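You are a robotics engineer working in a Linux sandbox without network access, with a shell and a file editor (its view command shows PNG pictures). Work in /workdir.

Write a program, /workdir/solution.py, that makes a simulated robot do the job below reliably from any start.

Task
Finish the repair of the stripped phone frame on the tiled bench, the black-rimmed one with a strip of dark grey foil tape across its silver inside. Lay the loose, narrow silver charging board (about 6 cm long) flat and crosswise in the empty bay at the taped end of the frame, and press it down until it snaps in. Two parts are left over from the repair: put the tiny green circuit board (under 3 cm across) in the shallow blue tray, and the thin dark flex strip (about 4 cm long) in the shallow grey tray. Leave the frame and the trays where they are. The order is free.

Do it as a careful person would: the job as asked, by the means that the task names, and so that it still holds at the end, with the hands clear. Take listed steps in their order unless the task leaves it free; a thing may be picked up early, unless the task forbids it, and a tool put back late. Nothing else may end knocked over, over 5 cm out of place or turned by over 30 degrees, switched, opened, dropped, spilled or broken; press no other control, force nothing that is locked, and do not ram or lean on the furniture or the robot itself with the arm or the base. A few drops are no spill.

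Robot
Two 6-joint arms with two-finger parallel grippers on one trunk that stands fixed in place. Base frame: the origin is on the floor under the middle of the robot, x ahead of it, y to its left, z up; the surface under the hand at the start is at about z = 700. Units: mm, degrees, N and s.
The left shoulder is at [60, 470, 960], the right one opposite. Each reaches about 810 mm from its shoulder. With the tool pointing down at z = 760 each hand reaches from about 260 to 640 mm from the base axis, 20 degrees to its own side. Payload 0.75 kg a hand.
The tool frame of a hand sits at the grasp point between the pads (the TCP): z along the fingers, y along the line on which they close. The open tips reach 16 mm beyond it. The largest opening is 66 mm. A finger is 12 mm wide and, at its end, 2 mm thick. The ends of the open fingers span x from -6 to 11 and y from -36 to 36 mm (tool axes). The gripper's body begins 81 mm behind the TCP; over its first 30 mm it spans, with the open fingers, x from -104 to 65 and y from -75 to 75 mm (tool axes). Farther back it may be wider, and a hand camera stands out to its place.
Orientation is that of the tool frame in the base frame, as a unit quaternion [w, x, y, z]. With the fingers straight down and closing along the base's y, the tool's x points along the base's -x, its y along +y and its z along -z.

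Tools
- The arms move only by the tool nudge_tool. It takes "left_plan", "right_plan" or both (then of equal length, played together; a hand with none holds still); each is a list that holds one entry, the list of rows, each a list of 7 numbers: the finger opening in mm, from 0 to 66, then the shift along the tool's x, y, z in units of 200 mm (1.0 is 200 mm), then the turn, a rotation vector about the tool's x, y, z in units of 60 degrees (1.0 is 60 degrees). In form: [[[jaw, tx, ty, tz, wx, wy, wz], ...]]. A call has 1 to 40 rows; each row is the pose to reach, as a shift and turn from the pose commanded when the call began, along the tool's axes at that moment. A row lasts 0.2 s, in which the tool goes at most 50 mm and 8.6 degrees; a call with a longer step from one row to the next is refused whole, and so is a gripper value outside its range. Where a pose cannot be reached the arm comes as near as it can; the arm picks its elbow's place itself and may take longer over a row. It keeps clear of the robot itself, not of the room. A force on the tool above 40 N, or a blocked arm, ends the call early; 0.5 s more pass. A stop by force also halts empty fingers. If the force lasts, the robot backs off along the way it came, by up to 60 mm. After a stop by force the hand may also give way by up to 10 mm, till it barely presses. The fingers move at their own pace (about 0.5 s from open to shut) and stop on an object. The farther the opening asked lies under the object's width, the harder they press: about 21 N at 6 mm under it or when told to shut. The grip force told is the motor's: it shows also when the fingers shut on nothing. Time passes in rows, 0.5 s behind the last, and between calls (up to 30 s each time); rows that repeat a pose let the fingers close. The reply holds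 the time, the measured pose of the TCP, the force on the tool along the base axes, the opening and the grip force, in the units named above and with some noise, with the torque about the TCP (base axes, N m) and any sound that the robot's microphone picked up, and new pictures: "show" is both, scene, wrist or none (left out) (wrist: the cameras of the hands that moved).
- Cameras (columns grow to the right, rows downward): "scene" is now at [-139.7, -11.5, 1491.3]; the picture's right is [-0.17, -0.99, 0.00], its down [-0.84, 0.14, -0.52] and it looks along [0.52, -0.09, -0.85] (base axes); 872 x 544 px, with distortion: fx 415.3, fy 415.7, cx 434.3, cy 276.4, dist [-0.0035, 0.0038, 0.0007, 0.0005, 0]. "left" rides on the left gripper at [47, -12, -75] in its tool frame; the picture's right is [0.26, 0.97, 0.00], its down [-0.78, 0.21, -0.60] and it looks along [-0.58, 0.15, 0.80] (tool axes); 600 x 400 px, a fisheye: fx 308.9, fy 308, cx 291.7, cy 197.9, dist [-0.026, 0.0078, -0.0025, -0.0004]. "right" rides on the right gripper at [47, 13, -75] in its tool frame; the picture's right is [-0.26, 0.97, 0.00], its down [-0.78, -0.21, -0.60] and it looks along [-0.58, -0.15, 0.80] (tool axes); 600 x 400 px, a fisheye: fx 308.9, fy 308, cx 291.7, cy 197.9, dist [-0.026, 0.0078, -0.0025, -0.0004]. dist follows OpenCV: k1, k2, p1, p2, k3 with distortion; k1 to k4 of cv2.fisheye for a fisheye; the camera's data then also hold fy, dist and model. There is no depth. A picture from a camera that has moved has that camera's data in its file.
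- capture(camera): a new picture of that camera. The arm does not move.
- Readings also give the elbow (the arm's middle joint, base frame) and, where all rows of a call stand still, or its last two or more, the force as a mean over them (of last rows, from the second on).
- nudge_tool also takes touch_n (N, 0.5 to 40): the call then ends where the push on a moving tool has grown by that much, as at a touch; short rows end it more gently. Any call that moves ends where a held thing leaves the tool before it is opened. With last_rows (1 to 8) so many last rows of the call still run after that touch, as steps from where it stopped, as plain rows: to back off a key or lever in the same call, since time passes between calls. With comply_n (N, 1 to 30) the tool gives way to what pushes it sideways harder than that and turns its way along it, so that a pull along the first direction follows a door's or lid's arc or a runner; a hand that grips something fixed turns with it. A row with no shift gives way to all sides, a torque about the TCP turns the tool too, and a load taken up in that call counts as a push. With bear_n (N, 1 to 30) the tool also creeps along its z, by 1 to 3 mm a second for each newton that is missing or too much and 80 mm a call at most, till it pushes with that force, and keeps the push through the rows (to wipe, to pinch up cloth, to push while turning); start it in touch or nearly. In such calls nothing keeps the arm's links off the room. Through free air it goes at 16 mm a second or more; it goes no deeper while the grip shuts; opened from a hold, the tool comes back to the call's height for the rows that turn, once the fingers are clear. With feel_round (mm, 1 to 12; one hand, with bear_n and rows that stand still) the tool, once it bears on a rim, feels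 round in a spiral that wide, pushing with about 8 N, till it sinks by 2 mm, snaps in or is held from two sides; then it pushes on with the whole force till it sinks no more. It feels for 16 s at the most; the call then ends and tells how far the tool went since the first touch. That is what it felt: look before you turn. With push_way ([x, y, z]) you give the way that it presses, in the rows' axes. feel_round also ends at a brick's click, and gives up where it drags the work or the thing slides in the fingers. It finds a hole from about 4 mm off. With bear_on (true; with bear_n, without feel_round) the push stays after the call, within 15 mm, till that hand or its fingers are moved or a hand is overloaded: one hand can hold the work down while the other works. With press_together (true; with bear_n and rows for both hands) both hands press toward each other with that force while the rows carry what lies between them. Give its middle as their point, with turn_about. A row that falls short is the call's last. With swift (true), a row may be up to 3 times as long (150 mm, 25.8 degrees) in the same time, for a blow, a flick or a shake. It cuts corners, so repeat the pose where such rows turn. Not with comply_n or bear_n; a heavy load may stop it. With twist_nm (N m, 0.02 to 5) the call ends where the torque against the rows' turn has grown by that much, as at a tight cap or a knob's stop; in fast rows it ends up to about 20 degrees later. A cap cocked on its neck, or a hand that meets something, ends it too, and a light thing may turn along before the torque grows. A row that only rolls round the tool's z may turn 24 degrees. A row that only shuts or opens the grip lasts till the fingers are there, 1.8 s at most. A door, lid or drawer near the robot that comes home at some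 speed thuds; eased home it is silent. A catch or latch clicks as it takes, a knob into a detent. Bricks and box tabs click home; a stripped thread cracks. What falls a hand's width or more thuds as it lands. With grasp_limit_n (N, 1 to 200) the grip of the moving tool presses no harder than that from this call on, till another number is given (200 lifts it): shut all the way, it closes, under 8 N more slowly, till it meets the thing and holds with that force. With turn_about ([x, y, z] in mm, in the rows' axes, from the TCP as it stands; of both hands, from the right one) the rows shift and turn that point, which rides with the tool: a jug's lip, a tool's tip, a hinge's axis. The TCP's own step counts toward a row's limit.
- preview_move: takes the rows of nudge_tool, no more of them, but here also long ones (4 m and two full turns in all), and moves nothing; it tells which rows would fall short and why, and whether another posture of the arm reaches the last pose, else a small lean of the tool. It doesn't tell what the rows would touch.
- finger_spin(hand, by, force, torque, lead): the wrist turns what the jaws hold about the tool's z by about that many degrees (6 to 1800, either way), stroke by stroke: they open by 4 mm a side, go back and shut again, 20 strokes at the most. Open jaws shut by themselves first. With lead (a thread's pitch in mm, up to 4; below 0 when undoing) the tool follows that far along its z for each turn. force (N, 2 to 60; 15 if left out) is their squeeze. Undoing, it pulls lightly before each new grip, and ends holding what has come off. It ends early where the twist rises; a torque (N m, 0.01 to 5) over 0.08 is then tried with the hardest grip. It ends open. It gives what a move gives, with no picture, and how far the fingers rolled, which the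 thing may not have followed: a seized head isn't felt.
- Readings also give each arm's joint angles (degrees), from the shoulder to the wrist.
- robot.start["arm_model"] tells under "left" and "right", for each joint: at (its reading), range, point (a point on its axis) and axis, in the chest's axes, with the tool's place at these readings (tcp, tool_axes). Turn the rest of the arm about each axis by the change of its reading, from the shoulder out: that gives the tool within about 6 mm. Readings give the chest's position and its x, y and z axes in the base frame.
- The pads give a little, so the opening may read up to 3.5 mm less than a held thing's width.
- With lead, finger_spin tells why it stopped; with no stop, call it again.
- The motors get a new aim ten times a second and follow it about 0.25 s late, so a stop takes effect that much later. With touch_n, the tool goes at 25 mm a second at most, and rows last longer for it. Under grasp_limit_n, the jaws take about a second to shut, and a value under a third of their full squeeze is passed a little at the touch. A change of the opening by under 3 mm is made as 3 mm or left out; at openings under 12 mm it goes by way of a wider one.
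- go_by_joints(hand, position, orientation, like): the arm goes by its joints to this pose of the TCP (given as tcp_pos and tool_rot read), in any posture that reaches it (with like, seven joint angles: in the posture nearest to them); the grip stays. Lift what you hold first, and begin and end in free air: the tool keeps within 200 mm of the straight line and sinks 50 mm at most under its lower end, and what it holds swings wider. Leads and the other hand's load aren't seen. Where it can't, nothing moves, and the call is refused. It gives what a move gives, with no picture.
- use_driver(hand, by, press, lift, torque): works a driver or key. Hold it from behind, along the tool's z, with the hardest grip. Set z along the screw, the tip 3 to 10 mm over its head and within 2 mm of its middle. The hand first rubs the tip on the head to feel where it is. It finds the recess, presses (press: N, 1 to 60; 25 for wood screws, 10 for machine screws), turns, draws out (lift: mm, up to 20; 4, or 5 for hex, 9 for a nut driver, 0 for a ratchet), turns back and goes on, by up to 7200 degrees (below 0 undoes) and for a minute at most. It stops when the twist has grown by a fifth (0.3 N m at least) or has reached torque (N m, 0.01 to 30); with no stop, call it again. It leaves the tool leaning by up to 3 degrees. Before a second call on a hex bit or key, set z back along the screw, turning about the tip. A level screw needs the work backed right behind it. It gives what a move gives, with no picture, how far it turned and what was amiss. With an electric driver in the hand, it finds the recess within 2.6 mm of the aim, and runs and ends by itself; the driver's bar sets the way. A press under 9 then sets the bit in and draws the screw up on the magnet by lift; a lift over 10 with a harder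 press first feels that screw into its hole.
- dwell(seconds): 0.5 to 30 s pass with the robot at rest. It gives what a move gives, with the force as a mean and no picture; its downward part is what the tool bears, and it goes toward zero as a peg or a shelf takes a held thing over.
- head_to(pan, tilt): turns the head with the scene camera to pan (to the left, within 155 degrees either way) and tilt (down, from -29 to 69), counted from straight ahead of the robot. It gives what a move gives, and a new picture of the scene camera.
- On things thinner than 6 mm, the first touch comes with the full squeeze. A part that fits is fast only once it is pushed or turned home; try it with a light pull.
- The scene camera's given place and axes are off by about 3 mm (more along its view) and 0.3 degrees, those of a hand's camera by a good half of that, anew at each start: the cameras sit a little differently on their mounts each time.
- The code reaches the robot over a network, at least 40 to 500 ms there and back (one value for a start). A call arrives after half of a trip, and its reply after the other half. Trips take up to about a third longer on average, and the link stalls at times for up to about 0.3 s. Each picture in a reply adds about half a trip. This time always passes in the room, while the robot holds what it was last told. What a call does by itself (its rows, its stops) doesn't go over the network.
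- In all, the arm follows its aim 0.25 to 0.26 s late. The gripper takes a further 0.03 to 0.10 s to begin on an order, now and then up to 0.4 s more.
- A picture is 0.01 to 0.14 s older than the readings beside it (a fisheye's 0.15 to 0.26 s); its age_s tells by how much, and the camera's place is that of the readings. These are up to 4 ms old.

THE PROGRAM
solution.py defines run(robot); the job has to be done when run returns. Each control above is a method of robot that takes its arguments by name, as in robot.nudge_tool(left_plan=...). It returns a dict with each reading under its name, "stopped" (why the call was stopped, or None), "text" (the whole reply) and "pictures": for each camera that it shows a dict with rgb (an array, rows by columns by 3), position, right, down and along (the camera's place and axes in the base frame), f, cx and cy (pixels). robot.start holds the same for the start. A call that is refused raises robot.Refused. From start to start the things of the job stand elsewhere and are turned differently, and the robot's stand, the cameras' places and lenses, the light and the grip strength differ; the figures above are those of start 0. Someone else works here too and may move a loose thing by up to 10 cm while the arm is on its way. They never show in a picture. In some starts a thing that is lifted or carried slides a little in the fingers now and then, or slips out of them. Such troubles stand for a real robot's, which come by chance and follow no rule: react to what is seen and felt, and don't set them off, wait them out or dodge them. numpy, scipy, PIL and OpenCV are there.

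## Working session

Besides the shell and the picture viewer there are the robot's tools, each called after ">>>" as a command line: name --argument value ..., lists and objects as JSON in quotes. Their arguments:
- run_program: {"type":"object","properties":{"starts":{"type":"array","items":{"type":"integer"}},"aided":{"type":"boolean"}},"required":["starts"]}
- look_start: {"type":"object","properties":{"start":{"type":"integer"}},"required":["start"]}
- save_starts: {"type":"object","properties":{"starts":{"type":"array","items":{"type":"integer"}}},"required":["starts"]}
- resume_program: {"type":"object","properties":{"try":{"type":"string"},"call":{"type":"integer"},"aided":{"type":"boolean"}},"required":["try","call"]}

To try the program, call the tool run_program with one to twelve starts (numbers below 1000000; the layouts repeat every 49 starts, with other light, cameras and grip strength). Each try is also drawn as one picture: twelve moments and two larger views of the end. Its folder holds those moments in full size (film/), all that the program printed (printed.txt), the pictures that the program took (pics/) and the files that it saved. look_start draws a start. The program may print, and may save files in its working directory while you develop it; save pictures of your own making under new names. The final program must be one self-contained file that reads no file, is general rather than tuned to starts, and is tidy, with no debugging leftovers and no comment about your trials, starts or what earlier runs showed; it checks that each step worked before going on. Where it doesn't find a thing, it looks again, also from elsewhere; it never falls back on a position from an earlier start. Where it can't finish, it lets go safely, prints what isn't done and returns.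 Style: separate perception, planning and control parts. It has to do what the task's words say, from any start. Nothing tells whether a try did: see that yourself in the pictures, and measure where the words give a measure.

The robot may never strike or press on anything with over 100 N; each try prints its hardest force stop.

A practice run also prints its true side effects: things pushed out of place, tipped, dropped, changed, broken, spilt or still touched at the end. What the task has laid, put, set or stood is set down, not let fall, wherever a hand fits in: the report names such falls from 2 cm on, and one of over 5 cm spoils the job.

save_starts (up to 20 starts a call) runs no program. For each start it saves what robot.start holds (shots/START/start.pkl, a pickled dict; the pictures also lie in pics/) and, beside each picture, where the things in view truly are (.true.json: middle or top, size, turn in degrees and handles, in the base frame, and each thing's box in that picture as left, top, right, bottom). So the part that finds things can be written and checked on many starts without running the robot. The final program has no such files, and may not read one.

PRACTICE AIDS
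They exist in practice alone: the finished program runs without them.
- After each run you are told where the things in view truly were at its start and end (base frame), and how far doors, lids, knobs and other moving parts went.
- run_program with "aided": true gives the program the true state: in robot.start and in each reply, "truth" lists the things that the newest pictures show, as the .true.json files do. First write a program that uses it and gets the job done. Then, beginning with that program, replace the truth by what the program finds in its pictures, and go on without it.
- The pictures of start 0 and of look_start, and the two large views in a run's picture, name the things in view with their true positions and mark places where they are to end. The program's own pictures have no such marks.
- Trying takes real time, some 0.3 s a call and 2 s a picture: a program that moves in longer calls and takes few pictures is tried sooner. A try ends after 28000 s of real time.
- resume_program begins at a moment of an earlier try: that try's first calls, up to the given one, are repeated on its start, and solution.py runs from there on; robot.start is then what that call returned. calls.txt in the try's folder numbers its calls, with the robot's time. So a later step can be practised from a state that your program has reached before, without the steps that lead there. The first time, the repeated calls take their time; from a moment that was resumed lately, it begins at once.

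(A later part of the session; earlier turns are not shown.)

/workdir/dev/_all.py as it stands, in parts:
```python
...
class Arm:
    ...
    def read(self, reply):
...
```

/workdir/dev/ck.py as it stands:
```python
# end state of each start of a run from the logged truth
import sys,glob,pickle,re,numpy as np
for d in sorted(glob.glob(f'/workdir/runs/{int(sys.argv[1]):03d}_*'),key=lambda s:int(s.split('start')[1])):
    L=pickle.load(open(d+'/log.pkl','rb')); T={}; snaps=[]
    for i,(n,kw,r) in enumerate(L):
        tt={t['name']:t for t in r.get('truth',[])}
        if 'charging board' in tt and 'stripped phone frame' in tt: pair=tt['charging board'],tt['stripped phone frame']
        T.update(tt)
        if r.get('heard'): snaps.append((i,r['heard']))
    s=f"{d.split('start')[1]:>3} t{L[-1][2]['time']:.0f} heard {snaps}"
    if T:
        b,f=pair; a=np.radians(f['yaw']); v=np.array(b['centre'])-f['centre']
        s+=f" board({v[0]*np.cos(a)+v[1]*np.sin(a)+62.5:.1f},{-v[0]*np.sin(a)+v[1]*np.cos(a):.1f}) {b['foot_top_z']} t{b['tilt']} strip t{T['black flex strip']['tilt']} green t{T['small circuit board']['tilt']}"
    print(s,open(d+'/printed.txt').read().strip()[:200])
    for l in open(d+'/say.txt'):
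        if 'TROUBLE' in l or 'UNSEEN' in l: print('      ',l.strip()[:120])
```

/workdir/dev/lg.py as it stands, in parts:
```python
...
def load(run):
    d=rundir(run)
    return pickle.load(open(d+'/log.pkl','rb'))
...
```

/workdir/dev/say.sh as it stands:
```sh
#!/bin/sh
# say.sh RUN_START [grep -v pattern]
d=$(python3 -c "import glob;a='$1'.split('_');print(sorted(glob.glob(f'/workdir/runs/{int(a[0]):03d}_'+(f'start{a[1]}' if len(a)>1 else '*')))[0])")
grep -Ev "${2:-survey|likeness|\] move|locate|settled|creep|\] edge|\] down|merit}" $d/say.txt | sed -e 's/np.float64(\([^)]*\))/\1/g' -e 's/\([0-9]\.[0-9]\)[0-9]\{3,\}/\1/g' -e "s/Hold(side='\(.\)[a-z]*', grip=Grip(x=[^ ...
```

>>> run_program --starts '[35,84,0,52,24,55,20,130]' --aided true

```text
start 35: the program ran to its end; ended at 580 s after 213 calls; force stops 0; side effects: flex cable tipped; picture: runs/050_start35/film.png
truly, at the start (base frame, mm): stripped phone frame middle [427.0, 13.0, 703.0], turned 18.0 degrees; small circuit board middle [308.0, 245.0, 701.0], turned 158.0 degrees; board tray top [441.0, 266.0, 702.0], turned -2.0 degrees; black flex strip middle [362.0, -229.0, 701.0], turned 92.0 degrees; scrap tray top [495.0, -259.0, 702.0], turned -92.0 degrees; charging board middle [370.0, 80.0, 702.0], turned -90.0 degrees; blue board tray middle [441.0, 266.0, 712.0], turned -2.0 degrees; foil tape tail middle [385.0, 20.0, 702.0], turned to 0.2 degrees (shut 0.0, open 100.0); foil tape tail middle [390.0, 5.0, 702.0], turned to -0.2 degrees (shut 0.0, open 100.0); foil tape strip middle [396.0, -14.0, 702.0], turned 18.0 degrees; empty red can middle [566.0, 404.0, 768.0], turned -132.0 degrees; grey scrap tray middle [495.0, -259.0, 712.0], turned -92.0 degrees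; white backlight panel middle [667.0, 276.0, 713.0], turned -128.0 degrees; small ivory phone shell middle [679.0, 251.0, 709.0], turned -95.0 degrees; black phone back cover middle [709.0, 217.0, 702.0], turned -52.0 degrees; half-peeled display middle [692.0, 304.0, 712.0], turned -122.0 degrees
truly, at the end (base frame, mm): 
truly, parts that move: foil tape tail turns from 0 (shut) to 100 (open) degrees: 0.2 at the start, 0.2 to 0.2 on the way, 0.2 at the end; foil tape tail turns from 0 (shut) to 100 (open) degrees: -0.2 at the start, -0.2 to -0.2 on the way, -0.2 at the end; far board catch slides from 0 (shut) to 1 (open) mm: -0 at the start, -0 to 0.2 on the way, -0 at the end; foil tape tail turns from 0 (shut) to 100 (open) degrees: -0.2 at the start, -0.2 to -0.2 on the way, -0.2 at the end; foil tape tail turns from 0 (shut) to 100 (open) degrees: 0.2 at the start, 0.2 to 0.2 on the way, 0.2 at the end; foil tape tail turns from 0 (shut) to 100 (open) degrees: -0.2 at the start, -0.2 to -0.2 on the way, -0.2 at the end; foil tape tail turns from 0 (shut) to 100 (open) degrees: 0.2 at the start, 0.2 to 0.2 on the way, 0.2 at the end; near board catch slides from 0 (shut) to 1 (open) mm: -0 at the start, -0 to -0 on the way, -0 at the end

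start 84: the program ran to its end; ended at 537 s after 212 calls; force stops 0; side effects: none; picture: runs/050_start84/film.png
truly, at the start (base frame, mm): stripped phone frame middle [427.0, 13.0, 703.0], turned 18.0 degrees; small circuit board middle [308.0, 245.0, 701.0], turned 158.0 degrees; board tray top [441.0, 266.0, 702.0], turned -2.0 degrees; black flex strip middle [362.0, -229.0, 701.0], turned 92.0 degrees; scrap tray top [495.0, -259.0, 702.0], turned -92.0 degrees; grey scrap tray middle [495.0, -259.0, 712.0], turned -92.0 degrees; foil tape strip middle [396.0, -14.0, 702.0], turned 18.0 degrees; foil tape tail middle [390.0, 5.0, 702.0], turned to -0.2 degrees (shut 0.0, open 100.0); foil tape tail middle [385.0, 20.0, 702.0], turned to 0.2 degrees (shut 0.0, open 100.0); blue board tray middle [441.0, 266.0, 712.0], turned -2.0 degrees; far board catch middle [358.0, 23.0, 703.0], slid to -0.0 (shut 0.0, open 1.0); charging board middle [370.0, 80.0, 702.0], turned -90.0 degrees; empty red can middle [566.0, 404.0, 768.0], turned -132.0 degrees; gold phone back cover middle [809.0, -268.0, 961.0], turned -147.0 degrees; narrow charger lead tip middle [593.0, -493.0, 703.0], turned 179.0 degrees; wide charger lead tip middle [659.0, -468.0, 703.0], turned 135.0 degrees
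truly, at the end (base frame, mm): stripped phone frame middle [425.0, 14.0, 703.0], turned 19.0 degrees; small circuit board middle [441.0, 269.0, 703.0], turned -175.0 degrees; board tray top [441.0, 266.0, 702.0], turned -2.0 degrees; black flex strip middle [495.0, -261.0, 703.0], turned 21.0 degrees; scrap tray top [496.0, -259.0, 702.0], turned -92.0 degrees; blue board tray middle [441.0, 266.0, 712.0], turned -2.0 degrees; grey scrap tray middle [496.0, -259.0, 712.0], turned -92.0 degrees; empty red can middle [566.0, 404.0, 768.0], turned -132.0 degrees; foil tape tail middle [382.0, 21.0, 702.0], turned to 0.2 degrees (shut 0.0, open 100.0); foil tape strip middle [394.0, -13.0, 702.0], turned 19.0 degrees; charging board middle [366.0, -6.0, 704.0], turned 22.0 degrees; gold phone back cover middle [809.0, -268.0, 961.0], turned -147.0 degrees; foil tape tail middle [388.0, 6.0, 702.0], turned to -0.2 degrees (shut 0.0, open 100.0); white backlight panel middle [667.0, 276.0, 713.0], turned -128.0 degrees
truly, parts that move: foil tape tail turns from 0 (shut) to 100 (open) degrees: -0.2 at the start, -0.2 to -0.2 on the way, -0.2 at the end; foil tape tail turns from 0 (shut) to 100 (open) degrees: 0.2 at the start, 0.2 to 0.2 on the way, 0.2 at the end; far board catch slides from 0 (shut) to 1 (open) mm: -0 at the start, -0 to 0.9 on the way, -0 at the end; near board catch slides from 0 (shut) to 1 (open) mm: -0 at the start, -0 to 0.8 on the way, -0 at the end; foil tape tail turns from 0 (shut) to 100 (open) degrees: 0.2 at the start, 0.2 to 0.2 on the way, 0.2 at the end; foil tape tail turns from 0 (shut) to 100 (open) degrees: -0.2 at the start, -0.2 to -0.2 on the way, -0.2 at the end; foil tape tail turns from 0 (shut) to 100 (open) degrees: -0.2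 at the start, -0.2 to -0.2 on the way, -0.2 at the end; foil tape tail turns from 0 (shut) to 100 (open) degrees: 0.2 at the start, 0.2 to 0.2 on the way, 0.2 at the end

start 0: the program ran to its end; ended at 620 s after 229 calls; force stops 0; side effects: none; picture: runs/050_start0/film.png
truly, at the start (base frame, mm): stripped phone frame middle [500.0, 3.0, 703.0], turned -2.0 degrees; small circuit board middle [363.0, 246.0, 701.0], turned -124.0 degrees; board tray top [494.0, 214.0, 702.0], turned -76.0 degrees; black flex strip middle [433.0, -221.0, 701.0], turned 90.0 degrees; scrap tray top [589.0, -258.0, 702.0], turned 62.0 degrees; charging board middle [470.0, 80.0, 702.0], turned -90.0 degrees; blue board tray middle [494.0, 214.0, 712.0], turned -76.0 degrees; foil tape tail middle [463.0, 24.0, 702.0], turned to 0.2 degrees (shut 0.0, open 100.0); foil tape tail middle [462.0, 8.0, 702.0], turned to -0.2 degrees (shut 0.0, open 100.0); foil tape strip middle [461.0, -11.0, 702.0], turned -2.0 degrees; grey scrap tray middle [589.0, -258.0, 712.0], turned 62.0 degrees; empty red can middle [666.0, 404.0, 768.0], turned -132.0 degrees
truly, at the end (base frame, mm): stripped phone frame middle [498.0, 2.0, 703.0], turned -2.0 degrees; small circuit board middle [497.0, 215.0, 703.0], turned -174.0 degrees; board tray top [494.0, 214.0, 702.0], turned -76.0 degrees; black flex strip middle [573.0, -289.0, 703.0], turned -66.0 degrees; scrap tray top [592.0, -257.0, 702.0], turned 63.0 degrees; blue board tray middle [494.0, 214.0, 712.0], turned -76.0 degrees; grey scrap tray middle [592.0, -257.0, 712.0], turned 63.0 degrees; far board catch middle [437.0, 36.0, 703.0], slid to -0.0 (shut 0.0, open 1.0); empty red can middle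 [666.0, 404.0, 768.0], turned -132.0 degrees; foil tape tail middle [461.0, 24.0, 702.0], turned to 0.2 degrees (shut 0.0, open 100.0); foil tape strip middle [460.0, -12.0, 702.0], turned -2.0 degrees; charging board middle [436.0, 5.0, 704.0], turned -3.0 degrees; foil tape tail middle [461.0, 8.0, 702.0], turned to -0.2 degrees (shut 0.0, open 100.0)
truly, parts that move: foil tape tail turns from 0 (shut) to 100 (open) degrees: 0.2 at the start, 0.2 to 0.2 on the way, 0.2 at the end; foil tape tail turns from 0 (shut) to 100 (open) degrees: -0.2 at the start, -0.2 to -0.2 on the way, -0.2 at the end; far board catch slides from 0 (shut) to 1 (open) mm: -0 at the start, -0 to -0 on the way, -0 at the end; near board catch slides from 0 (shut) to 1 (open) mm: -0 at the start, -0 to -0 on the way, -0 at the end; foil tape tail turns from 0 (shut) to 100 (open) degrees: -0.2 at the start, -0.2 to -0.2 on the way, -0.2 at the end; foil tape tail turns from 0 (shut) to 100 (open) degrees: 0.2 at the start, 0.2 to 0.2 on the way, 0.2 at the end; foil tape tail turns from 0 (shut) to 100 (open) degrees: -0.2 at the start, -0.2 to -0.2 on the way, -0.2 at the end; foil tape tail turns from 0 (shut) to 100 (open) degrees: -0.2 at the start, -0.2 to -0.2 on the way, -0.2 at the end

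start 52: the program ran to its end; ended at 702 s after 284 calls; force stops 1, the hardest at 40 N; side effects: none; picture: runs/050_start52/film.png
truly, at the start (base frame, mm): stripped phone frame middle [425.0, 24.0, 703.0], turned -17.0 degrees; small circuit board middle [371.0, 284.0, 701.0], turned -152.0 degrees; board tray top [500.0, 270.0, 702.0], turned -90.0 degrees; black flex strip middle [280.0, -149.0, 701.0], turned 126.0 degrees; scrap tray top [412.0, -234.0, 702.0], turned 3.0 degrees; blue board tray middle [500.0, 270.0, 712.0], turned -90.0 degrees; grey scrap tray middle [412.0, -234.0, 712.0], turned 3.0 degrees; near board catch middle [356.0, 12.0, 703.0], slid to -0.0 (shut 0.0, open 1.0); foil tape strip middle [384.0, 20.0, 702.0], turned -17.0 degrees; empty red can middle [566.0, 504.0, 768.0], turned -132.0 degrees; charging board middle [370.0, 180.0, 702.0], turned -90.0 degrees; foil tape tail middle [390.0, 39.0, 702.0], turned to -0.2 degrees (shut 0.0, open 100.0); foil tape tail middle [394.0, 54.0, 702.0], turned to 0.2 degrees (shut 0.0, open 100.0); white backlight panel middle [667.0, 376.0, 713.0], turned -128.0 degrees; small ivory phone shell middle [679.0, 351.0, 709.0], turned -95.0 degrees; far board catch middle [374.0, 73.0, 703.0], slid to -0.0 (shut 0.0, open 1.0)
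truly, at the end (base frame, mm): stripped phone frame middle [422.0, 25.0, 703.0], turned -16.0 degrees; small circuit board middle [500.0, 277.0, 703.0], turned -173.0 degrees; board tray top [500.0, 270.0, 702.0], turned -90.0 degrees; black flex strip middle [411.0, -235.0, 703.0], turned -159.0 degrees; scrap tray top [415.0, -232.0, 702.0], turned 3.0 degrees; grey scrap tray middle [415.0, -232.0, 712.0], turned 3.0 degrees; blue board tray middle [500.0, 270.0, 712.0], turned -90.0 degrees; foil tape tail middle [392.0, 55.0, 702.0], turned to 0.2 degrees (shut 0.0, open 100.0); charging board middle [362.0, 43.0, 704.0], turned -18.0 degrees; foil tape tail middle [387.0, 40.0, 702.0], turned to -0.2 degrees (shut 0.0, open 100.0); empty red can middle [566.0, 504.0, 768.0], turned -132.0 degrees; foil tape strip middle [382.0, 21.0, 702.0], turned -16.0 degrees; narrow charger lead tip middle [593.0, -393.0, 703.0], turned 179.0 degrees
truly, parts that move: near board catch slides from 0 (shut) to 1 (open) mm: -0 at the start, -0 to -0 on the way, -0 at the end; foil tape tail turns from 0 (shut) to 100 (open) degrees: -0.2 at the start, -0.2 to -0.2 on the way, -0.2 at the end; foil tape tail turns from 0 (shut) to 100 (open) degrees: 0.2 at the start, 0.2 to 0.2 on the way, 0.2 at the end; far board catch slides from 0 (shut) to 1 (open) mm: -0 at the start, -0 to -0 on the way, -0 at the end; foil tape tail turns from 0 (shut) to 100 (open) degrees: 0.2 at the start, 0.2 to 0.2 on the way, 0.2 at the end; foil tape tail turns from 0 (shut) to 100 (open) degrees: 0.2 at the start, 0.2 to 0.2 on the way, 0.2 at the end; foil tape tail turns from 0 (shut) to 100 (open) degrees: -0.2 at the start, -0.2 to -0.2 on the way, -0.2 at the end; foil tape tail turns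 from 0 (shut) to 100 (open) degrees: -0.2 at the start, -0.2 to -0.2 on the way, -0.2 at the end

start 24: the program ran to its end; ended at 682 s after 262 calls; force stops 0; side effects: none; picture: runs/050_start24/film.png
truly, at the start (base frame, mm): stripped phone frame middle [520.0, -75.0, 703.0], turned 38.0 degrees; small circuit board middle [413.0, 120.0, 701.0], turned 104.0 degrees; board tray top [536.0, 160.0, 702.0], turned 79.0 degrees; black flex strip middle [378.0, -249.0, 701.0], turned -35.0 degrees; scrap tray top [555.0, -319.0, 702.0], turned 154.0 degrees; grey scrap tray middle [555.0, -319.0, 712.0], turned 154.0 degrees; foil tape strip middle [500.0, -111.0, 702.0], turned 38.0 degrees; foil tape tail middle [487.0, -95.0, 702.0], turned to -0.2 degrees (shut 0.0, open 100.0); foil tape tail middle [478.0, -82.0, 702.0], turned to 0.2 degrees (shut 0.0, open 100.0); charging board middle [420.0, 80.0, 702.0], turned -90.0 degrees; blue board tray middle [536.0, 160.0, 712.0], turned 79.0 degrees; wide charger lead tip middle [709.0, -468.0, 703.0], turned 135.0 degrees; steel alcohol dish middle [482.0, -652.0, 716.0], turned -90.0 degrees
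truly, at the end (base frame, mm): stripped phone frame middle [518.0, -77.0, 703.0], turned 37.0 degrees; small circuit board middle [539.0, 159.0, 703.0], turned -56.0 degrees; board tray top [540.0, 158.0, 702.0], turned 80.0 degrees; black flex strip middle [555.0, -317.0, 703.0], turned 19.0 degrees; scrap tray top [556.0, -319.0, 702.0], turned 154.0 degrees; charging board middle [468.0, -115.0, 704.0], turned 39.0 degrees; grey scrap tray middle [556.0, -319.0, 712.0], turned 154.0 degrees; empty red can middle [616.0, 404.0, 768.0], turned -132.0 degrees; blue board tray middle [540.0, 158.0, 712.0], turned 80.0 degrees; foil tape strip middle [498.0, -112.0, 702.0], turned 37.0 degrees; foil tape tail middle [486.0, -97.0, 702.0], turned to -0.2 degrees (shut 0.0, open 100.0); foil tape tail middle [476.0, -84.0, 702.0], turned to 0.2 degrees (shut 0.0, open 100.0)
truly, parts that move: foil tape tail turns from 0 (shut) to 100 (open) degrees: -0.2 at the start, -0.2 to -0.2 on the way, -0.2 at the end; foil tape tail turns from 0 (shut) to 100 (open) degrees: 0.2 at the start, 0.2 to 0.2 on the way, 0.2 at the end; far board catch slides from 0 (shut) to 1 (open) mm: -0 at the start, -0 to 0.6 on the way, -0 at the end; foil tape tail turns from 0 (shut) to 100 (open) degrees: -0.2 at the start, -0.2 to -0.2 on the way, -0.2 at the end; foil tape tail turns from 0 (shut) to 100 (open) degrees: 0.2 at the start, 0.2 to 0.2 on the way, 0.2 at the end; foil tape tail turns from 0 (shut) to 100 (open) degrees: -0.2 at the start, -0.2 to -0.2 on the way, -0.2 at the end; foil tape tail turns from 0 (shut) to 100 (open) degrees: 0.2 at the start, 0.2 to 0.2 on the way, 0.2 at the end; foil tape tail turns from 0 (shut) to 100 (open) degrees: -0.2 at the start, -0.2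 to -0.2 on the way, -0.2 at the end

start 55: the program ran to its end; ended at 1158 s after 299 calls; force stops 0; side effects: none; picture: runs/050_start55/film.png
truly, at the start (base frame, mm): stripped phone frame middle [425.0, -32.0, 703.0], turned 29.0 degrees; small circuit board middle [306.0, 148.0, 701.0], turned 50.0 degrees; board tray top [500.0, 170.0, 702.0], turned -90.0 degrees; black flex strip middle [385.0, -192.0, 701.0], turned 169.0 degrees; scrap tray top [471.0, -375.0, 702.0], turned -4.0 degrees; foil tape strip middle [400.0, -65.0, 702.0], turned 29.0 degrees; foil tape tail middle [390.0, -47.0, 702.0], turned to -0.2 degrees (shut 0.0, open 100.0); foil tape tail middle [382.0, -33.0, 702.0], turned to 0.2 degrees (shut 0.0, open 100.0); charging board middle [370.0, 80.0, 702.0], turned -90.0 degrees; blue board tray middle [500.0, 170.0, 712.0], turned -90.0 degrees; grey scrap tray middle [471.0, -375.0, 712.0], turned -4.0 degrees; empty red can middle [566.0, 404.0, 768.0], turned -132.0 degrees; white backlight panel middle [667.0, 276.0, 713.0], turned -128.0 degrees; small ivory phone shell middle [679.0, 251.0, 709.0], turned -95.0 degrees; black phone back cover middle [709.0, 217.0, 702.0], turned -52.0 degrees; half-peeled display middle [692.0, 304.0, 712.0], turned -122.0 degrees
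truly, at the end (base frame, mm): stripped phone frame middle [425.0, -32.0, 703.0], turned 30.0 degrees; small circuit board middle [499.0, 170.0, 703.0], turned -112.0 degrees; board tray top [502.0, 167.0, 702.0], turned -90.0 degrees; black flex strip middle [474.0, -377.0, 703.0], turned -157.0 degrees; scrap tray top [473.0, -375.0, 702.0], turned -4.0 degrees; empty red can middle [566.0, 404.0, 768.0], turned -132.0 degrees; blue board tray middle [502.0, 167.0, 712.0], turned -90.0 degrees; grey scrap tray middle [473.0, -375.0, 712.0], turned -4.0 degrees; charging board middle [371.0, -62.0, 704.0], turned 29.0 degrees; foil tape strip middle [400.0, -64.0, 702.0], turned 30.0 degrees; foil tape tail middle [390.0, -47.0, 702.0], turned to -0.2 degrees (shut 0.0, open 100.0); foil tape tail middle [382.0, -33.0, 702.0], turned to 0.2 degrees (shut 0.0, open 100.0); gold phone back cover middle [809.0, -268.0, 961.0], turned -147.0 degrees; white backlight panel middle [667.0, 276.0, 713.0], turned -128.0 degrees
truly, parts that move: foil tape tail turns from 0 (shut) to 100 (open) degrees: -0.2 at the start, -0.2 to -0.2 on the way, -0.2 at the end; foil tape tail turns from 0 (shut) to 100 (open) degrees: 0.2 at the start, 0.2 to 0.2 on the way, 0.2 at the end; far board catch slides from 0 (shut) to 1 (open) mm: -0 at the start, -0 to 0.1 on the way, -0 at the end; near board catch slides from 0 (shut) to 1 (open) mm: -0 at the start, -0 to 0.1 on the way, -0 at the end; foil tape tail turns from 0 (shut) to 100 (open) degrees: -0.2 at the start, -0.2 to -0.2 on the way, -0.2 at the end; foil tape tail turns from 0 (shut) to 100 (open) degrees: 0.2 at the start, 0.2 to 0.2 on the way, 0.2 at the end; foil tape tail turns from 0 (shut) to 100 (open) degrees: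 -0.2 at the start, -0.2 to -0.2 on the way, -0.2 at the end; foil tape tail turns from 0 (shut) to 100 (open) degrees: 0.2 at the start, 0.2 to 0.2 on the way, 0.2 at the end

start 20: the program ran to its end; ended at 568 s after 222 calls; force stops 0; side effects: none; picture: runs/050_start20/film.png
truly, at the start (base frame, mm): stripped phone frame middle [482.0, -67.0, 703.0], turned -29.0 degrees; small circuit board middle [366.0, 178.0, 701.0], turned 122.0 degrees; board tray top [487.0, 183.0, 702.0], turned -93.0 degrees; black flex strip middle [333.0, -238.0, 701.0], turned 67.0 degrees; scrap tray top [471.0, -360.0, 702.0], turned 109.0 degrees; charging board middle [370.0, 80.0, 702.0], turned -90.0 degrees; grey scrap tray middle [471.0, -360.0, 712.0], turned 109.0 degrees; blue board tray middle [487.0, 183.0, 712.0], turned -93.0 degrees; foil tape tail middle [458.0, -31.0, 702.0], turned to 0.2 degrees (shut 0.0, open 100.0); foil tape tail middle [451.0, -45.0, 702.0], turned to -0.2 degrees (shut 0.0, open 100.0); foil tape strip middle [441.0, -63.0, 702.0], turned -29.0 degrees; gold phone back cover middle [809.0, -268.0, 961.0], turned -147.0 degrees; dark phone frame middle [821.0, -292.0, 955.0], turned -152.0 degrees; narrow charger lead tip middle [593.0, -493.0, 703.0], turned 179.0 degrees; wide charger lead tip middle [659.0, -468.0, 703.0], turned 135.0 degrees; empty red can middle [566.0, 404.0, 768.0], turned -132.0 degrees
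truly, at the end (base frame, mm): stripped phone frame middle [479.0, -68.0, 703.0], turned -28.0 degrees; small circuit board middle [489.0, 185.0, 703.0], turned -173.0 degrees; board tray top [487.0, 183.0, 702.0], turned -93.0 degrees; black flex strip middle [473.0, -365.0, 703.0], turned 21.0 degrees; scrap tray top [472.0, -364.0, 702.0], turned 109.0 degrees; empty red can middle [566.0, 404.0, 768.0], turned -132.0 degrees; blue board tray middle [487.0, 183.0, 712.0], turned -93.0 degrees; grey scrap tray middle [472.0, -364.0, 712.0], turned 109.0 degrees; foil tape strip middle [438.0, -64.0, 702.0], turned -28.0 degrees; charging board middle [424.0, -38.0, 704.0], turned -29.0 degrees; foil tape tail middle [447.0, -46.0, 702.0], turned to -0.2 degrees (shut 0.0, open 100.0); foil tape tail middle [455.0, -32.0, 702.0], turned to 0.2 degrees (shut 0.0, open 100.0); gold phone back cover middle [809.0, -268.0, 961.0], turned -147.0 degrees; white backlight panel middle [667.0, 276.0, 713.0], turned -128.0 degrees; dark phone frame middle [821.0, -292.0, 955.0], turned -152.0 degrees
truly, parts that move: foil tape tail turns from 0 (shut) to 100 (open) degrees: 0.2 at the start, 0.2 to 0.2 on the way, 0.2 at the end; foil tape tail turns from 0 (shut) to 100 (open) degrees: -0.2 at the start, -0.2 to -0.2 on the way, -0.2 at the end; far board catch slides from 0 (shut) to 1 (open) mm: -0 at the start, -0 to -0 on the way, -0 at the end; near board catch slides from 0 (shut) to 1 (open) mm: -0 at the start, -0 to -0 on the way, -0 at the end; foil tape tail turns from 0 (shut) to 100 (open) degrees: -0.2 at the start, -0.2 to -0.2 on the way, -0.2 at the end; foil tape tail turns from 0 (shut) to 100 (open) degrees: 0.2 at the start, 0.2 to 0.2 on the way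, 0.2 at the end; foil tape tail turns from 0 (shut) to 100 (open) degrees: -0.2 at the start, -0.2 to -0.2 on the way, -0.2 at the end; foil tape tail turns from 0 (shut) to 100 (open) degrees: 0.2 at the start, 0.2 to 0.2 on the way, 0.2 at the end

start 130: the program ran to its end; ended at 613 s after 235 calls; force stops 0; side effects: none; picture: runs/050_start130/film.png
truly, at the start (base frame, mm): stripped phone frame middle [387.0, -72.0, 703.0], turned 170.0 degrees; small circuit board middle [355.0, 194.0, 701.0], turned 58.0 degrees; board tray top [479.0, 180.0, 702.0], turned -83.0 degrees; black flex strip middle [264.0, -230.0, 701.0], turned 117.0 degrees; scrap tray top [482.0, -286.0, 702.0], turned 107.0 degrees; foil tape tail middle [421.0, -98.0, 702.0], turned to 0.2 degrees (shut 0.0, open 100.0); foil tape tail middle [424.0, -82.0, 702.0], turned to -0.2 degrees (shut 0.0, open 100.0); foil tape strip middle [427.0, -63.0, 702.0], turned 170.0 degrees; grey scrap tray middle [482.0, -286.0, 712.0], turned 107.0 degrees; charging board middle [370.0, 80.0, 702.0], turned -90.0 degrees; blue board tray middle [479.0, 180.0, 712.0], turned -83.0 degrees; empty red can middle [566.0, 404.0, 768.0], turned -132.0 degrees; gold phone back cover middle [809.0, -268.0, 961.0], turned -147.0 degrees; curved tweezers middle [834.0, -86.0, 951.0], turned -55.0 degrees; curved tweezers arm middle [831.0, -75.0, 956.0], turned to -0.0 degrees (shut 0.0, open 4.0)
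truly, at the end (base frame, mm): stripped phone frame middle [384.0, -72.0, 703.0], turned 171.0 degrees; small circuit board middle [481.0, 183.0, 703.0], turned -175.0 degrees; board tray top [480.0, 179.0, 702.0], turned -83.0 degrees; black flex strip middle [487.0, -287.0, 703.0], turned -155.0 degrees; scrap tray top [484.0, -285.0, 702.0], turned 107.0 degrees; grey scrap tray middle [484.0, -285.0, 712.0], turned 107.0 degrees; blue board tray middle [480.0, 179.0, 712.0], turned -83.0 degrees; empty red can middle [566.0, 404.0, 768.0], turned -132.0 degrees; foil tape tail middle [418.0, -98.0, 702.0], turned to 0.2 degrees (shut 0.0, open 100.0); foil tape tail middle [421.0, -82.0, 702.0], turned to -0.2 degrees (shut 0.0, open 100.0); charging board middle [445.0, -82.0, 704.0], turned 170.0 degrees; foil tape strip middle [424.0, -63.0, 702.0], turned 171.0 degrees; gold phone back cover middle [809.0, -268.0, 961.0], turned -147.0 degrees; white backlight panel middle [667.0, 276.0, 713.0], turned -128.0 degrees
truly, parts that move: foil tape tail turns from 0 (shut) to 100 (open) degrees: 0.2 at the start, 0.2 to 0.2 on the way, 0.2 at the end; foil tape tail turns from 0 (shut) to 100 (open) degrees: -0.2 at the start, -0.2 to -0.2 on the way, -0.2 at the end; curved tweezers arm turns from 0 (shut) to 4 (open) degrees: -0 at the start, -0 to -0 on the way, -0 at the end; near board catch slides from 0 (shut) to 1 (open) mm: -0 at the start, -0 to -0 on the way, -0 at the end; far board catch slides from 0 (shut) to 1 (open) mm: -0 at the start, -0 to -0 on the way, -0 at the end; foil tape tail turns from 0 (shut) to 100 (open) degrees: -0.2 at the start, -0.2 to -0.2 on the way, -0.2 at the end; foil tape tail turns from 0 (shut) to 100 (open) degrees: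 0.2 at the start, 0.2 to 0.2 on the way, 0.2 at the end; foil tape tail turns from 0 (shut) to 100 (open) degrees: -0.2 at the start, -0.2 to -0.2 on the way, -0.2 at the end
```

```bash
cd /workdir && python3 dev/ck.py 050; dev/say.sh 50_35 'survey|settled|creep|\] edge|merit|likeness|locate|lower|move' | tail -60 | cut -c1-230
```

```text
  0 t620 heard [(48, 'snap')] board(0.4,0.8) [702.0, 706.0] t0 strip t0 green t0 
 20 t568 heard [(83, 'snap')] board(-0.1,0.7) [702.0, 706.0] t0 strip t0 green t0 
 24 t682 heard [(88, 'snap')] board(-0.3,-0.3) [702.0, 706.0] t0 strip t0 green t0 
 35 t580 heard [(67, 'snap')] board(-0.4,0.5) [702.0, 706.0] t0 strip t2 green t0 
 52 t702 heard [(65, 'snap')] board(-0.1,0.8) [702.0, 706.0] t0 strip t0 green t0 
       [20] TROUBLE Trouble('the left arm was stopped: stopped in row 2 (left hand): the force on the tool passed its limit at 
       [206] TROUBLE Trouble('the left arm was stopped: stopped in row 12 (left hand): the held thing left the tool; the comman
 55 t1158 heard [(24, 'thud'), (157, 'snap')] board(0.7,1.0) [702.0, 706.0] t0 strip t0 green t0 
       [26] TROUBLE Trouble('the left arm was stopped: stopped in row 7 (left hand): the held thing left the tool; the commande
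       [56] TROUBLE Trouble('the right arm was stopped: stopped in row 18 (right hand): the held thing left the tool; the comma
       [85] TROUBLE Trouble('the right arm was stopped: stopped in row 14 (right hand): the held thing left the tool; the comma
       [112] TROUBLE Trouble('the fingers do not hold the charging board')
 84 t537 heard [(72, 'snap')] board(0.2,0.3) [702.0, 706.0] t0 strip t0 green t0 
130 t613 heard [(48, 'snap')] board(0.7,0.3) [702.0, 706.0] t0 strip t0 green t0 
[109] SHOVE r g0.3 w0.0, flip=0.0, lean=-12.0) flex strip(247.7,-217.5,-0.3)
[111] down [-0.25 -0.16 0.34] [-0.29 0.18 0.08] [ 0.79 0.78 11.09]
[114] touch z 0.49
[115] shoved flex strip(247.7,-217.0,-0.3) err(-1.3,4.0,-0)
[116] saw flex strip(248.6,-216.0,-1.0) err(-0.4,5.0,-1)
[116] EDGE 239.13 lean -12.0 inside 9.48 T(249.0,-221.0,701.0,y0,t0)
[121] BITE [ 0.35 0.4 -0.32 0. -0.08 -0.2 ] [-1.4 0.3 1.9] T(249.0,-221.0,701.0,y0,t0)
[122] grip 5.4 17.5 T(249.0,-221.0,701.0,y0,t0)
[124] grip 5.4 17.4 T(275.0,-221.0,710.0,y0,t0)
[127] tray grey tray(492.0,-260.0,89.8) err(-3.0,-1.0,-178)
[128] grip 5.4 17.4 T(490.0,-262.0,719.0,y2,t2)
[129] set down [ 2.03 1.69 -0.31] [9.32 4.07 9.87] T(493.0,-261.0,706.0,y2,t2)
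[133] tray grey tray(498.0,-260.0,87.8) 
[133] saw flex strip(492.7,-264.0,1.1) 
[140] tray blue tray(440.0,263.0,177.6) 
[140] saw green board(314.9,299.3,153.1) 
[140] SHOVE l g-153.1 w0.0, flip=0, lean=-12) green board(305.0,310.0,153.1)
[142] tray blue tray(440.0,263.0,177.6) 
[142] saw green board(315.9,301.4,152.9) 
[144] down [-0.59 -0.11 -0.61] [-0.13 0.31 -0.13] [-6.01 2.27 6.54]
[147] touch z -0.41
[148] shoved green board(305.4,310.3,152.9) 
[149] tray blue tray(442.0,265.0,179.6) 
[149] saw green board(305.3,310.6,152.5) 
[149] SHOVE l g0.0 w22.6, flip=180.0, lean=0.0) green board(305.8,310.3,180.0)
[151] tray blue tray(440.0,265.0,177.6) 
[151] saw green board(304.4,311.1,152.5) 
[155] down [-0.43 0.46 -0.54] [-0.06 0.14 0.42] [-2.39 1.84 10.07]
[159] shoved green board(305.8,310.3,180.0) 
[160] tray blue tray(440.0,263.0,177.6) 
[160] saw green board(306.7,311.6,178.9) 
[160] SHOVE l g-178.8 w0.0, flip=0, lean=-12) green board(275.1,271.6,178.9)
[162] tray blue tray(440.0,263.0,177.6) 
[162] saw green board(307.1,311.8,179.1) 
[164] down [-0.65 -0.17 -0.46] [-0.07 0.31 -0.28] [-3.22 0.4 4.91]
[168] touch z -0.54
[169] shoved green board(275.7,271.6,179.1) 
[171] tray blue tray(440.0,261.0,177.6) 
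[171] saw green board(275.4,271.8,178.5) 
[171] EDGE 241.82 lean -13.0 inside 33.61 
[171] SHOVE l g-178.5 w0.0, flip=0.0, lean=-13.0) green board(255.0,271.8,178.5)
[175] down [-0.78 -0.04 -0.38] [ 0.03 0.3 -0.2 ] [-5.04 2.95 8.1 ]
[178] touch z -0.67
[179] shoved green board(255.0,271.8,178.5) 
[180] saw green board(254.7,272.0,178.6) 
[180] EDGE 240.03 lean -12.0 inside 14.65 
[180] SHOVE l g-178.5 w0.0, flip=0.0, lean=-12.0) green board(245.2,272.0,178.6)
[185] down [ 0.27 0.04 -0.35] [-0.15 -0.12 -0.24] [-3.43 2.89 9.92]
[189] touch z -0.37
[190] shoved green board(244.1,272.3,178.6) 
[192] saw green board(243.5,272.2,179.1) 
[192] EDGE 239.58 lean -13.0 inside 3.95 
[199] BITE [-0.87 0.09 -0.09 -0.2 0.02 -0.06] [-1.9 1.6 -0.3] 
[200] grip 22.0 18.4 
[202] grip 22.0 18.2 
[205] tray blue tray(438.0,263.0,177.6) 
[206] grip 22.0 18.7 
[207] set down [ 1.16 -0.67 -0.32] [-9.88 4.53 9.62] 
[211] tray blue tray(436.0,261.0,175.6) 
[211] saw green board(437.4,262.4,180.5) 
```

View /workdir/runs/050_start35/film.png

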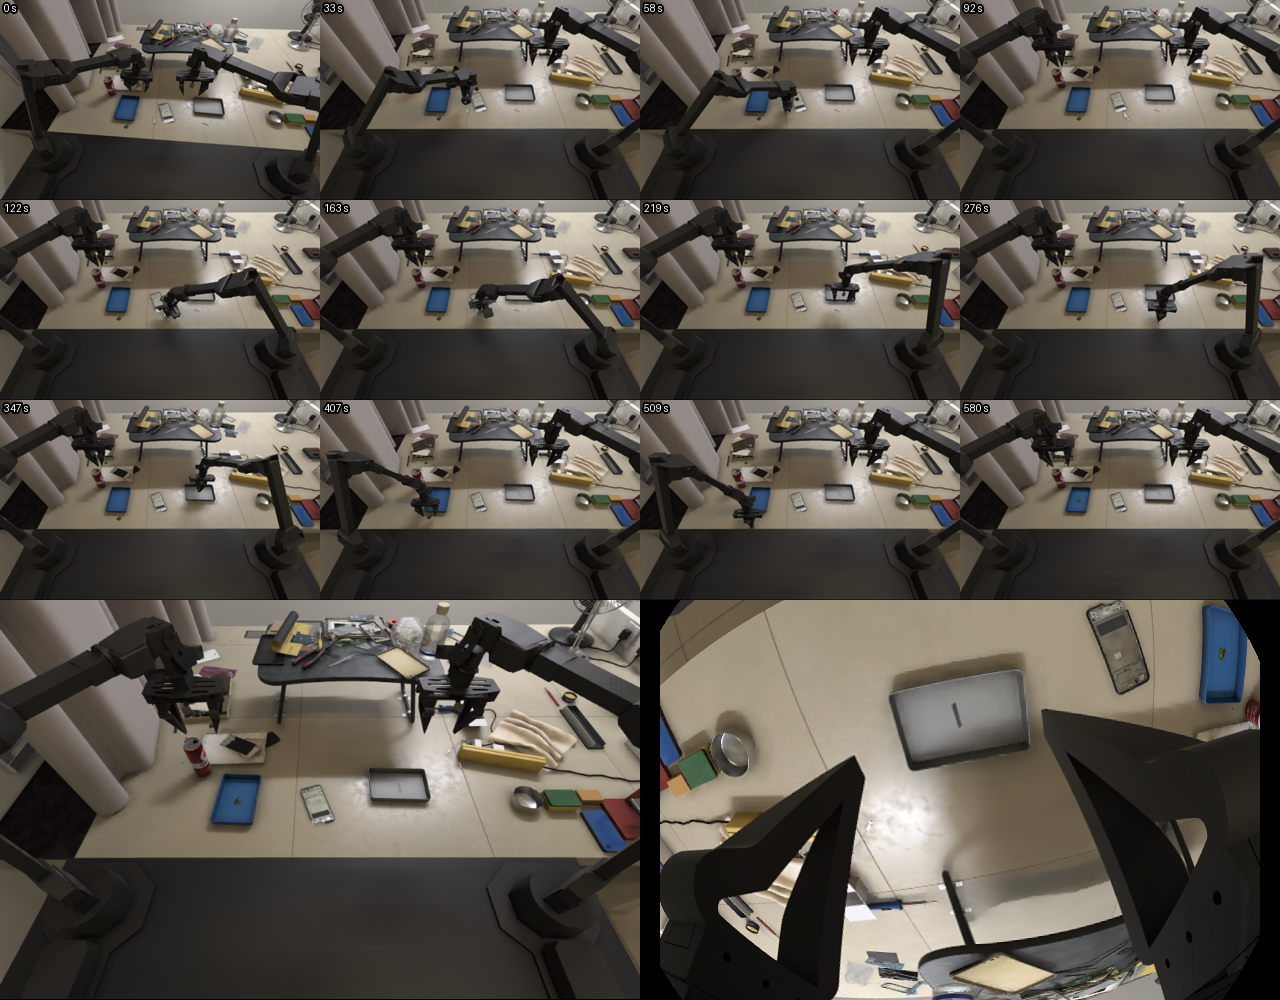

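```bash
cd /workdir && ls runs/050_start35/ runs/050_start35/pics | tr '\n' ' '; sed -n 125,136p runs/050_start35/calls.txt | cut -c1-200; cat dev/v1.py; dev/say.sh 50_35 'xxx' | awk -F'[][]' '$2>=126 && $2<=134' | cut -c1-220
```

```text
runs/050_start35/: calls.txt film film.png log.pkl pics printed.txt say.txt solution.py  runs/050_start35/pics: 000_left.json 000_left.png 000_right.json 000_right.png 000_scene.json 000_scene.png 006_scene.json 006_scene.png 009_left.json 009_left.png 013_left.json 013_left.png 016_left.json 016_left.png 018_left.json 018_left.png 045_right.json 045_right.png 048_right.json 048_right.png 050_right.json 050_right.png 060_right.json 060_right.png 064_right.json 064_right.png 067_right.json 067_right.png 076_right.json 076_right.png 091_right.json 091_right.png 097_scene.json 097_scene.png 101_right.json 101_right.png 103_right.json 103_right.png 113_right.json 113_right.png 115_right.json 115_right.png 125_right.json 125_right.png 136_right.json 136_right.png 144_right.json 144_right.png 157_right.json 157_right.png 163_right.json 163_right.png 167_scene.json 167_scene.png 168_scene.json 168_scene.png 171_left.json 171_left.png 174_left.json 174_left.png 181_left.json 181_left.png 183_left.json 183_left.png 193_left.json 193_left.png 195_left.json 195_left.png 205_left.json 205_left.png 215_left.json 215_left.png 228_left.json 228_left.png 242_left.json 242_left.png 249_left.json 249_left.png 252_scene.json 252_scene.png 125 346.9 s nudge_tool
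126 347.8 s nudge_tool
127 351.2 s nudge_tool
128 354.6 s nudge_tool
129 357.0 s nudge_tool
130 358.6 s nudge_tool
131 361.7 s nudge_tool
132 363.1 s nudge_tool
133 367.9 s nudge_tool
134 371.2 s nudge_tool
135 372.4 s head_to
136 382.1 s head_to
import pickle,sys,numpy as np,cv2
L=pickle.load(open(sys.argv[1]+'/log.pkl','rb'))
ims=[]
for i in map(int,sys.argv[2:]):
    r=L[i-1][2]
    for k,p in r.get('pictures',{}).items():
        im=cv2.resize(np.asarray(p['rgb']),(600,400)).copy(); cv2.putText(im,str(i),(5,20),0,0.7,(255,0,0),2); ims.append(im)
while len(ims)%3: ims.append(np.zeros_like(ims[0]))
cv2.imwrite('/tmp/v.png',np.vstack([np.hstack(ims[i:i+3]) for i in range(0,len(ims),3)])[...,::-1])
[126] move right [ 480.42 -247.98 735.02] miss [ 0.2 0.42 -0.39]
[127] tray grey tray(492.0,-260.0,89.8) err(-3.0,-1.0,-178)
[128] move right [ 474.42 -259.98 717.02] miss [-1.06 0.74 -0.47]
[128] grip 5.4 17.4 T(490.0,-262.0,719.0,y2,t2)
[129] set down [ 2.03 1.69 -0.31] [9.32 4.07 9.87] T(493.0,-261.0,706.0,y2,t2)
[130] move right [ 476.45 -258.29 704.71] miss [-1.19 -0.43 -0.56]
[132] move right [ 475.89 -258.49 734.44] miss [-0.43 -0.02 -1.09]
[133] likeness flex strip [(0.7, 493, -264, 0), (0.7, 492, -264, 180), (0.67, 484, -264, 0), (0.64, 501, -264, 180)]
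[133] locate 0 flex strip(493.9,-263.8,2.1) like 0.7 seen 1.0 matched 0.62 [ 2.92 -0.85 1.61] [0.99 1.7 0.97]
[133] likeness flex strip [(0.9, 493, -264, 0), (0.87, 493, -264, 180), (0.69, 484, -264, 180), (0.68, 484, -264, 0)]
[133] locate 1 flex strip(492.7,-264.0,1.1) like 0.9 seen 1.0 matched 0.93 [ 2.33 -0.83 1.68] [0.85 1.66 0.93]
[133] tray grey tray(498.0,-260.0,87.8) 
[133] saw flex strip(492.7,-264.0,1.1) 
[134] move right [ 475.57 -258.62 870. ] miss [0.1 0.59 0.43]
```

```bash
cd /workdir/dev && python3 - <<'E'
import pickle,numpy as np,cv2
L=pickle.load(open('../runs/050_start35/log.pkl','rb'))
for i in range(124,136):
    r=L[i-1][2]; t=r.get('truth')
    print(i,L[i-1][0], None if t is None else (len(t),[ (x.get('name'),{k:v for k,v in x.items() if k!='name'}) for x in t if 'flex' in x.get('name','')]))
ims=[]
for i in (116,127,133):
    p=L[i-1][2]['pictures']['right']; im=np.asarray(p['rgb'])
    ims.append(cv2.resize(im[20:260,150:480],None,fx=2,fy=2,interpolation=cv2.INTER_CUBIC))
cv2.imwrite('/tmp/v.png',np.hstack(ims)[...,::-1])
E
```

```text
124 nudge_tool (15, [('black flex strip', {'centre': [275.0, -221.0, 710.0], 'size': [41.0, 20.0, 1.0], 'yaw': 22.0, 'tilt': 0, 'foot_top_z': [709.0, 711.0]})])
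125 nudge_tool (15, [('black flex strip', {'centre': [276.0, -220.0, 738.0], 'size': [41.0, 20.0, 1.0], 'yaw': 25.0, 'tilt': 2, 'foot_top_z': [736.0, 739.0]})])
126 nudge_tool (16, [('black flex strip', {'centre': [498.0, -250.0, 737.0], 'size': [41.0, 20.0, 1.0], 'yaw': 25.0, 'tilt': 2, 'foot_top_z': [736.0, 738.0]})])
127 nudge_tool (16, [('black flex strip', {'centre': [498.0, -250.0, 737.0], 'size': [41.0, 20.0, 1.0], 'yaw': 25.0, 'tilt': 2, 'foot_top_z': [736.0, 739.0]})])
128 nudge_tool (16, [('black flex strip', {'centre': [490.0, -262.0, 719.0], 'size': [41.0, 20.0, 1.0], 'yaw': 24.0, 'tilt': 2, 'foot_top_z': [718.0, 720.0]})])
129 nudge_tool (16, [('black flex strip', {'centre': [493.0, -261.0, 706.0], 'size': [41.0, 20.0, 1.0], 'yaw': 24.0, 'tilt': 2, 'foot_top_z': [704.0, 707.0]})])
130 nudge_tool (16, [('black flex strip', {'centre': [492.0, -261.0, 707.0], 'size': [41.0, 20.0, 1.0], 'yaw': 24.0, 'tilt': 2, 'foot_top_z': [706.0, 708.0]})])
131 nudge_tool (0, [])
132 nudge_tool (0, [])
133 nudge_tool (0, [])
134 nudge_tool (0, [])
135 nudge_tool (0, [])
```

View /tmp/v.png

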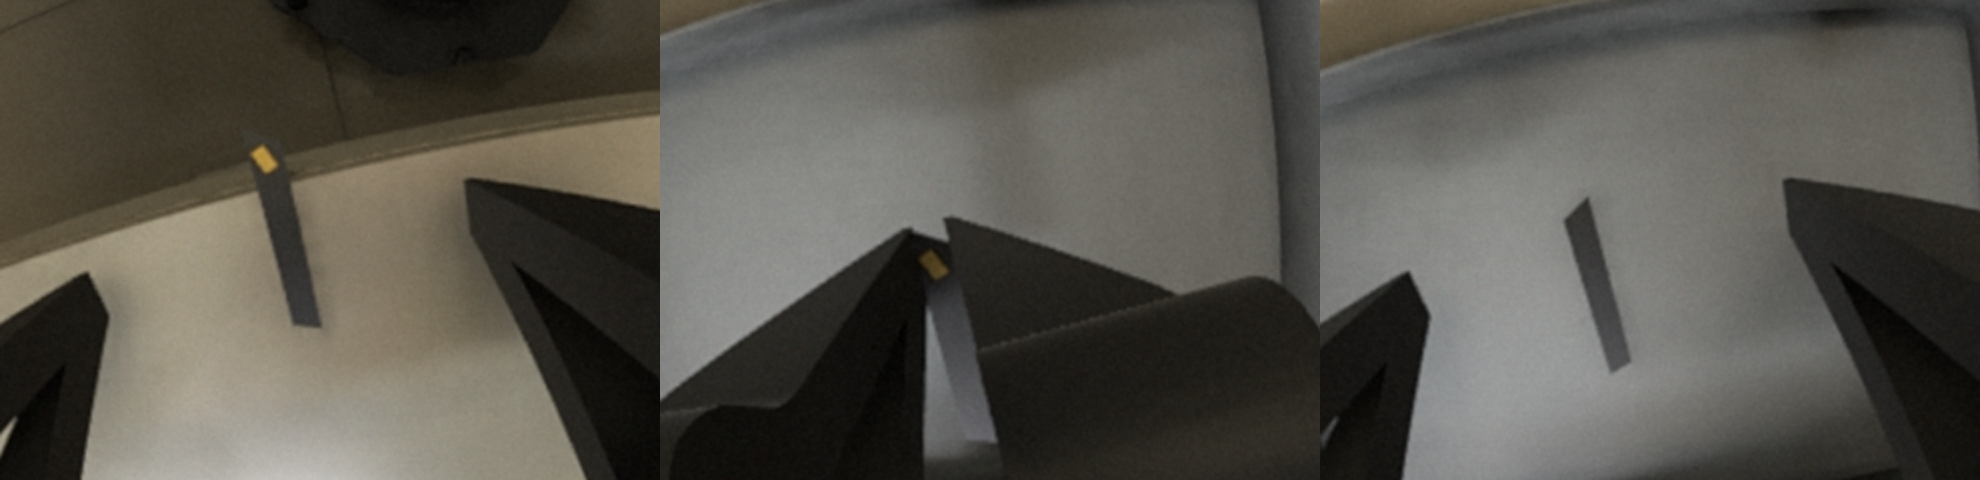

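```bash
cd /workdir/dev && cat > t56.py <<'E'
import pickle,glob,re,os,numpy as np
n=0
for d in sorted(glob.glob('../runs/0[3-9]*_start*')):
    f=d+'/log.pkl'
    if not os.path.exists(f): continue
    try: L=pickle.load(open(f,'rb'))
    except Exception as e: print(d,'bad'); continue
    out=[]; last={}
    empty=None
    for i,(name,args,r) in enumerate([x[:3] for x in L],1):
        t=r.get('truth') if isinstance(r,dict) else None
        if t is None: continue
        if not t and empty is None: empty=i; out.append(f'EMPTY@{i}')
        if t and empty is not None: empty=None; out.append(f'back@{i}')
        for x in t:
            if x['name'] in('black flex strip','small circuit board','charging board'):
                s=int(x.get('tilt',0)>60)+int(x.get('tilt',0)>120)
                if s!=last.get(x['name'],0): out.append(f"{x['name'][:5]}:{x.get('tilt')}@{i}")
                last[x['name']]=s
    say=open(d+'/say.txt').read() if os.path.exists(d+'/say.txt') else ''
    sets=len(re.findall('set down',say)); slips=len(re.findall('held thing left|do not hold',say))
    print(d[8:],len(L),'set',sets,'slips',slips,' '.join(out))
E
python3 t56.py > /tmp/t56.txt; grep -c . /tmp/t56.txt; awk '{s+=$4} END{print s}' /tmp/t56.txt; grep '@' /tmp/t56.txt | cut -c1-200
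```

```text
112
146
041_start19 258 set 1 slips 2 black:88@112 black:180@115
044_start17 176 set 0 slips 4 charg:174@121
047_start14 191 set 0 slips 0 charg:180@183
047_start74 155 set 0 slips 6 charg:162@46
048_start32 377 set 6 slips 0 charg:71@168 charg:16@169
050_start35 214 set 3 slips 0 EMPTY@131
```

```bash
cd /workdir && python3 - <<'E'
import pickle
L=pickle.load(open('runs/050_start35/log.pkl','rb'))
for i in (129,130,131):
    a=L[i-1][1]; print(i,[[round(v,4) for v in r] for r in a['right_plan'][0]][-2:],len(a['right_plan'][0]),L[i-1][2]['right_tcp_pos'],L[i-1][2]['right_finger_gap'])
E
cp solution.py /tmp/sol_dev.py
cat > solution.py <<'E'
def run(robot):
    def show(r,tag):
        print(tag,r['time'],r['right_tcp_pos'],r['right_finger_gap'],[(x['centre'],x['tilt'],x['foot_top_z']) for x in r.get('truth',[]) if x['name'] in('black flex strip','grey scrap tray')])
    show(robot.start,'start')
    for k in range(3):
        show(robot.nudge_tool(right_plan=[[[14.8,0,0,0,0,0,0]]*4]),k)
E
```

```text
129 [[2.8, -0.0096, -0.0073, 0.1182, 0.0036, 0.0078, 0.0005], [2.8, -0.0096, -0.0073, 0.1182, 0.0036, 0.0078, 0.0005]] 13 [483.2, -258.3, 715.0] 5.5
130 [[2.8, -0.0123, 0.0178, -0.1034, -0.0088, -0.0211, -0.0014], [2.8, -0.0113, 0.0138, -0.0598, -0.0049, -0.0103, -0.0011]] 8 [482.1, -258.7, 716.4] 5.4
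131 [[14.8, 0.0, 0.0, -0.0, 0.0, 0.0, 0.0], [14.8, 0.0, 0.0, -0.0, 0.0, 0.0, 0.0]] 4 [482.7, -258.5, 716.7] 15.4
```

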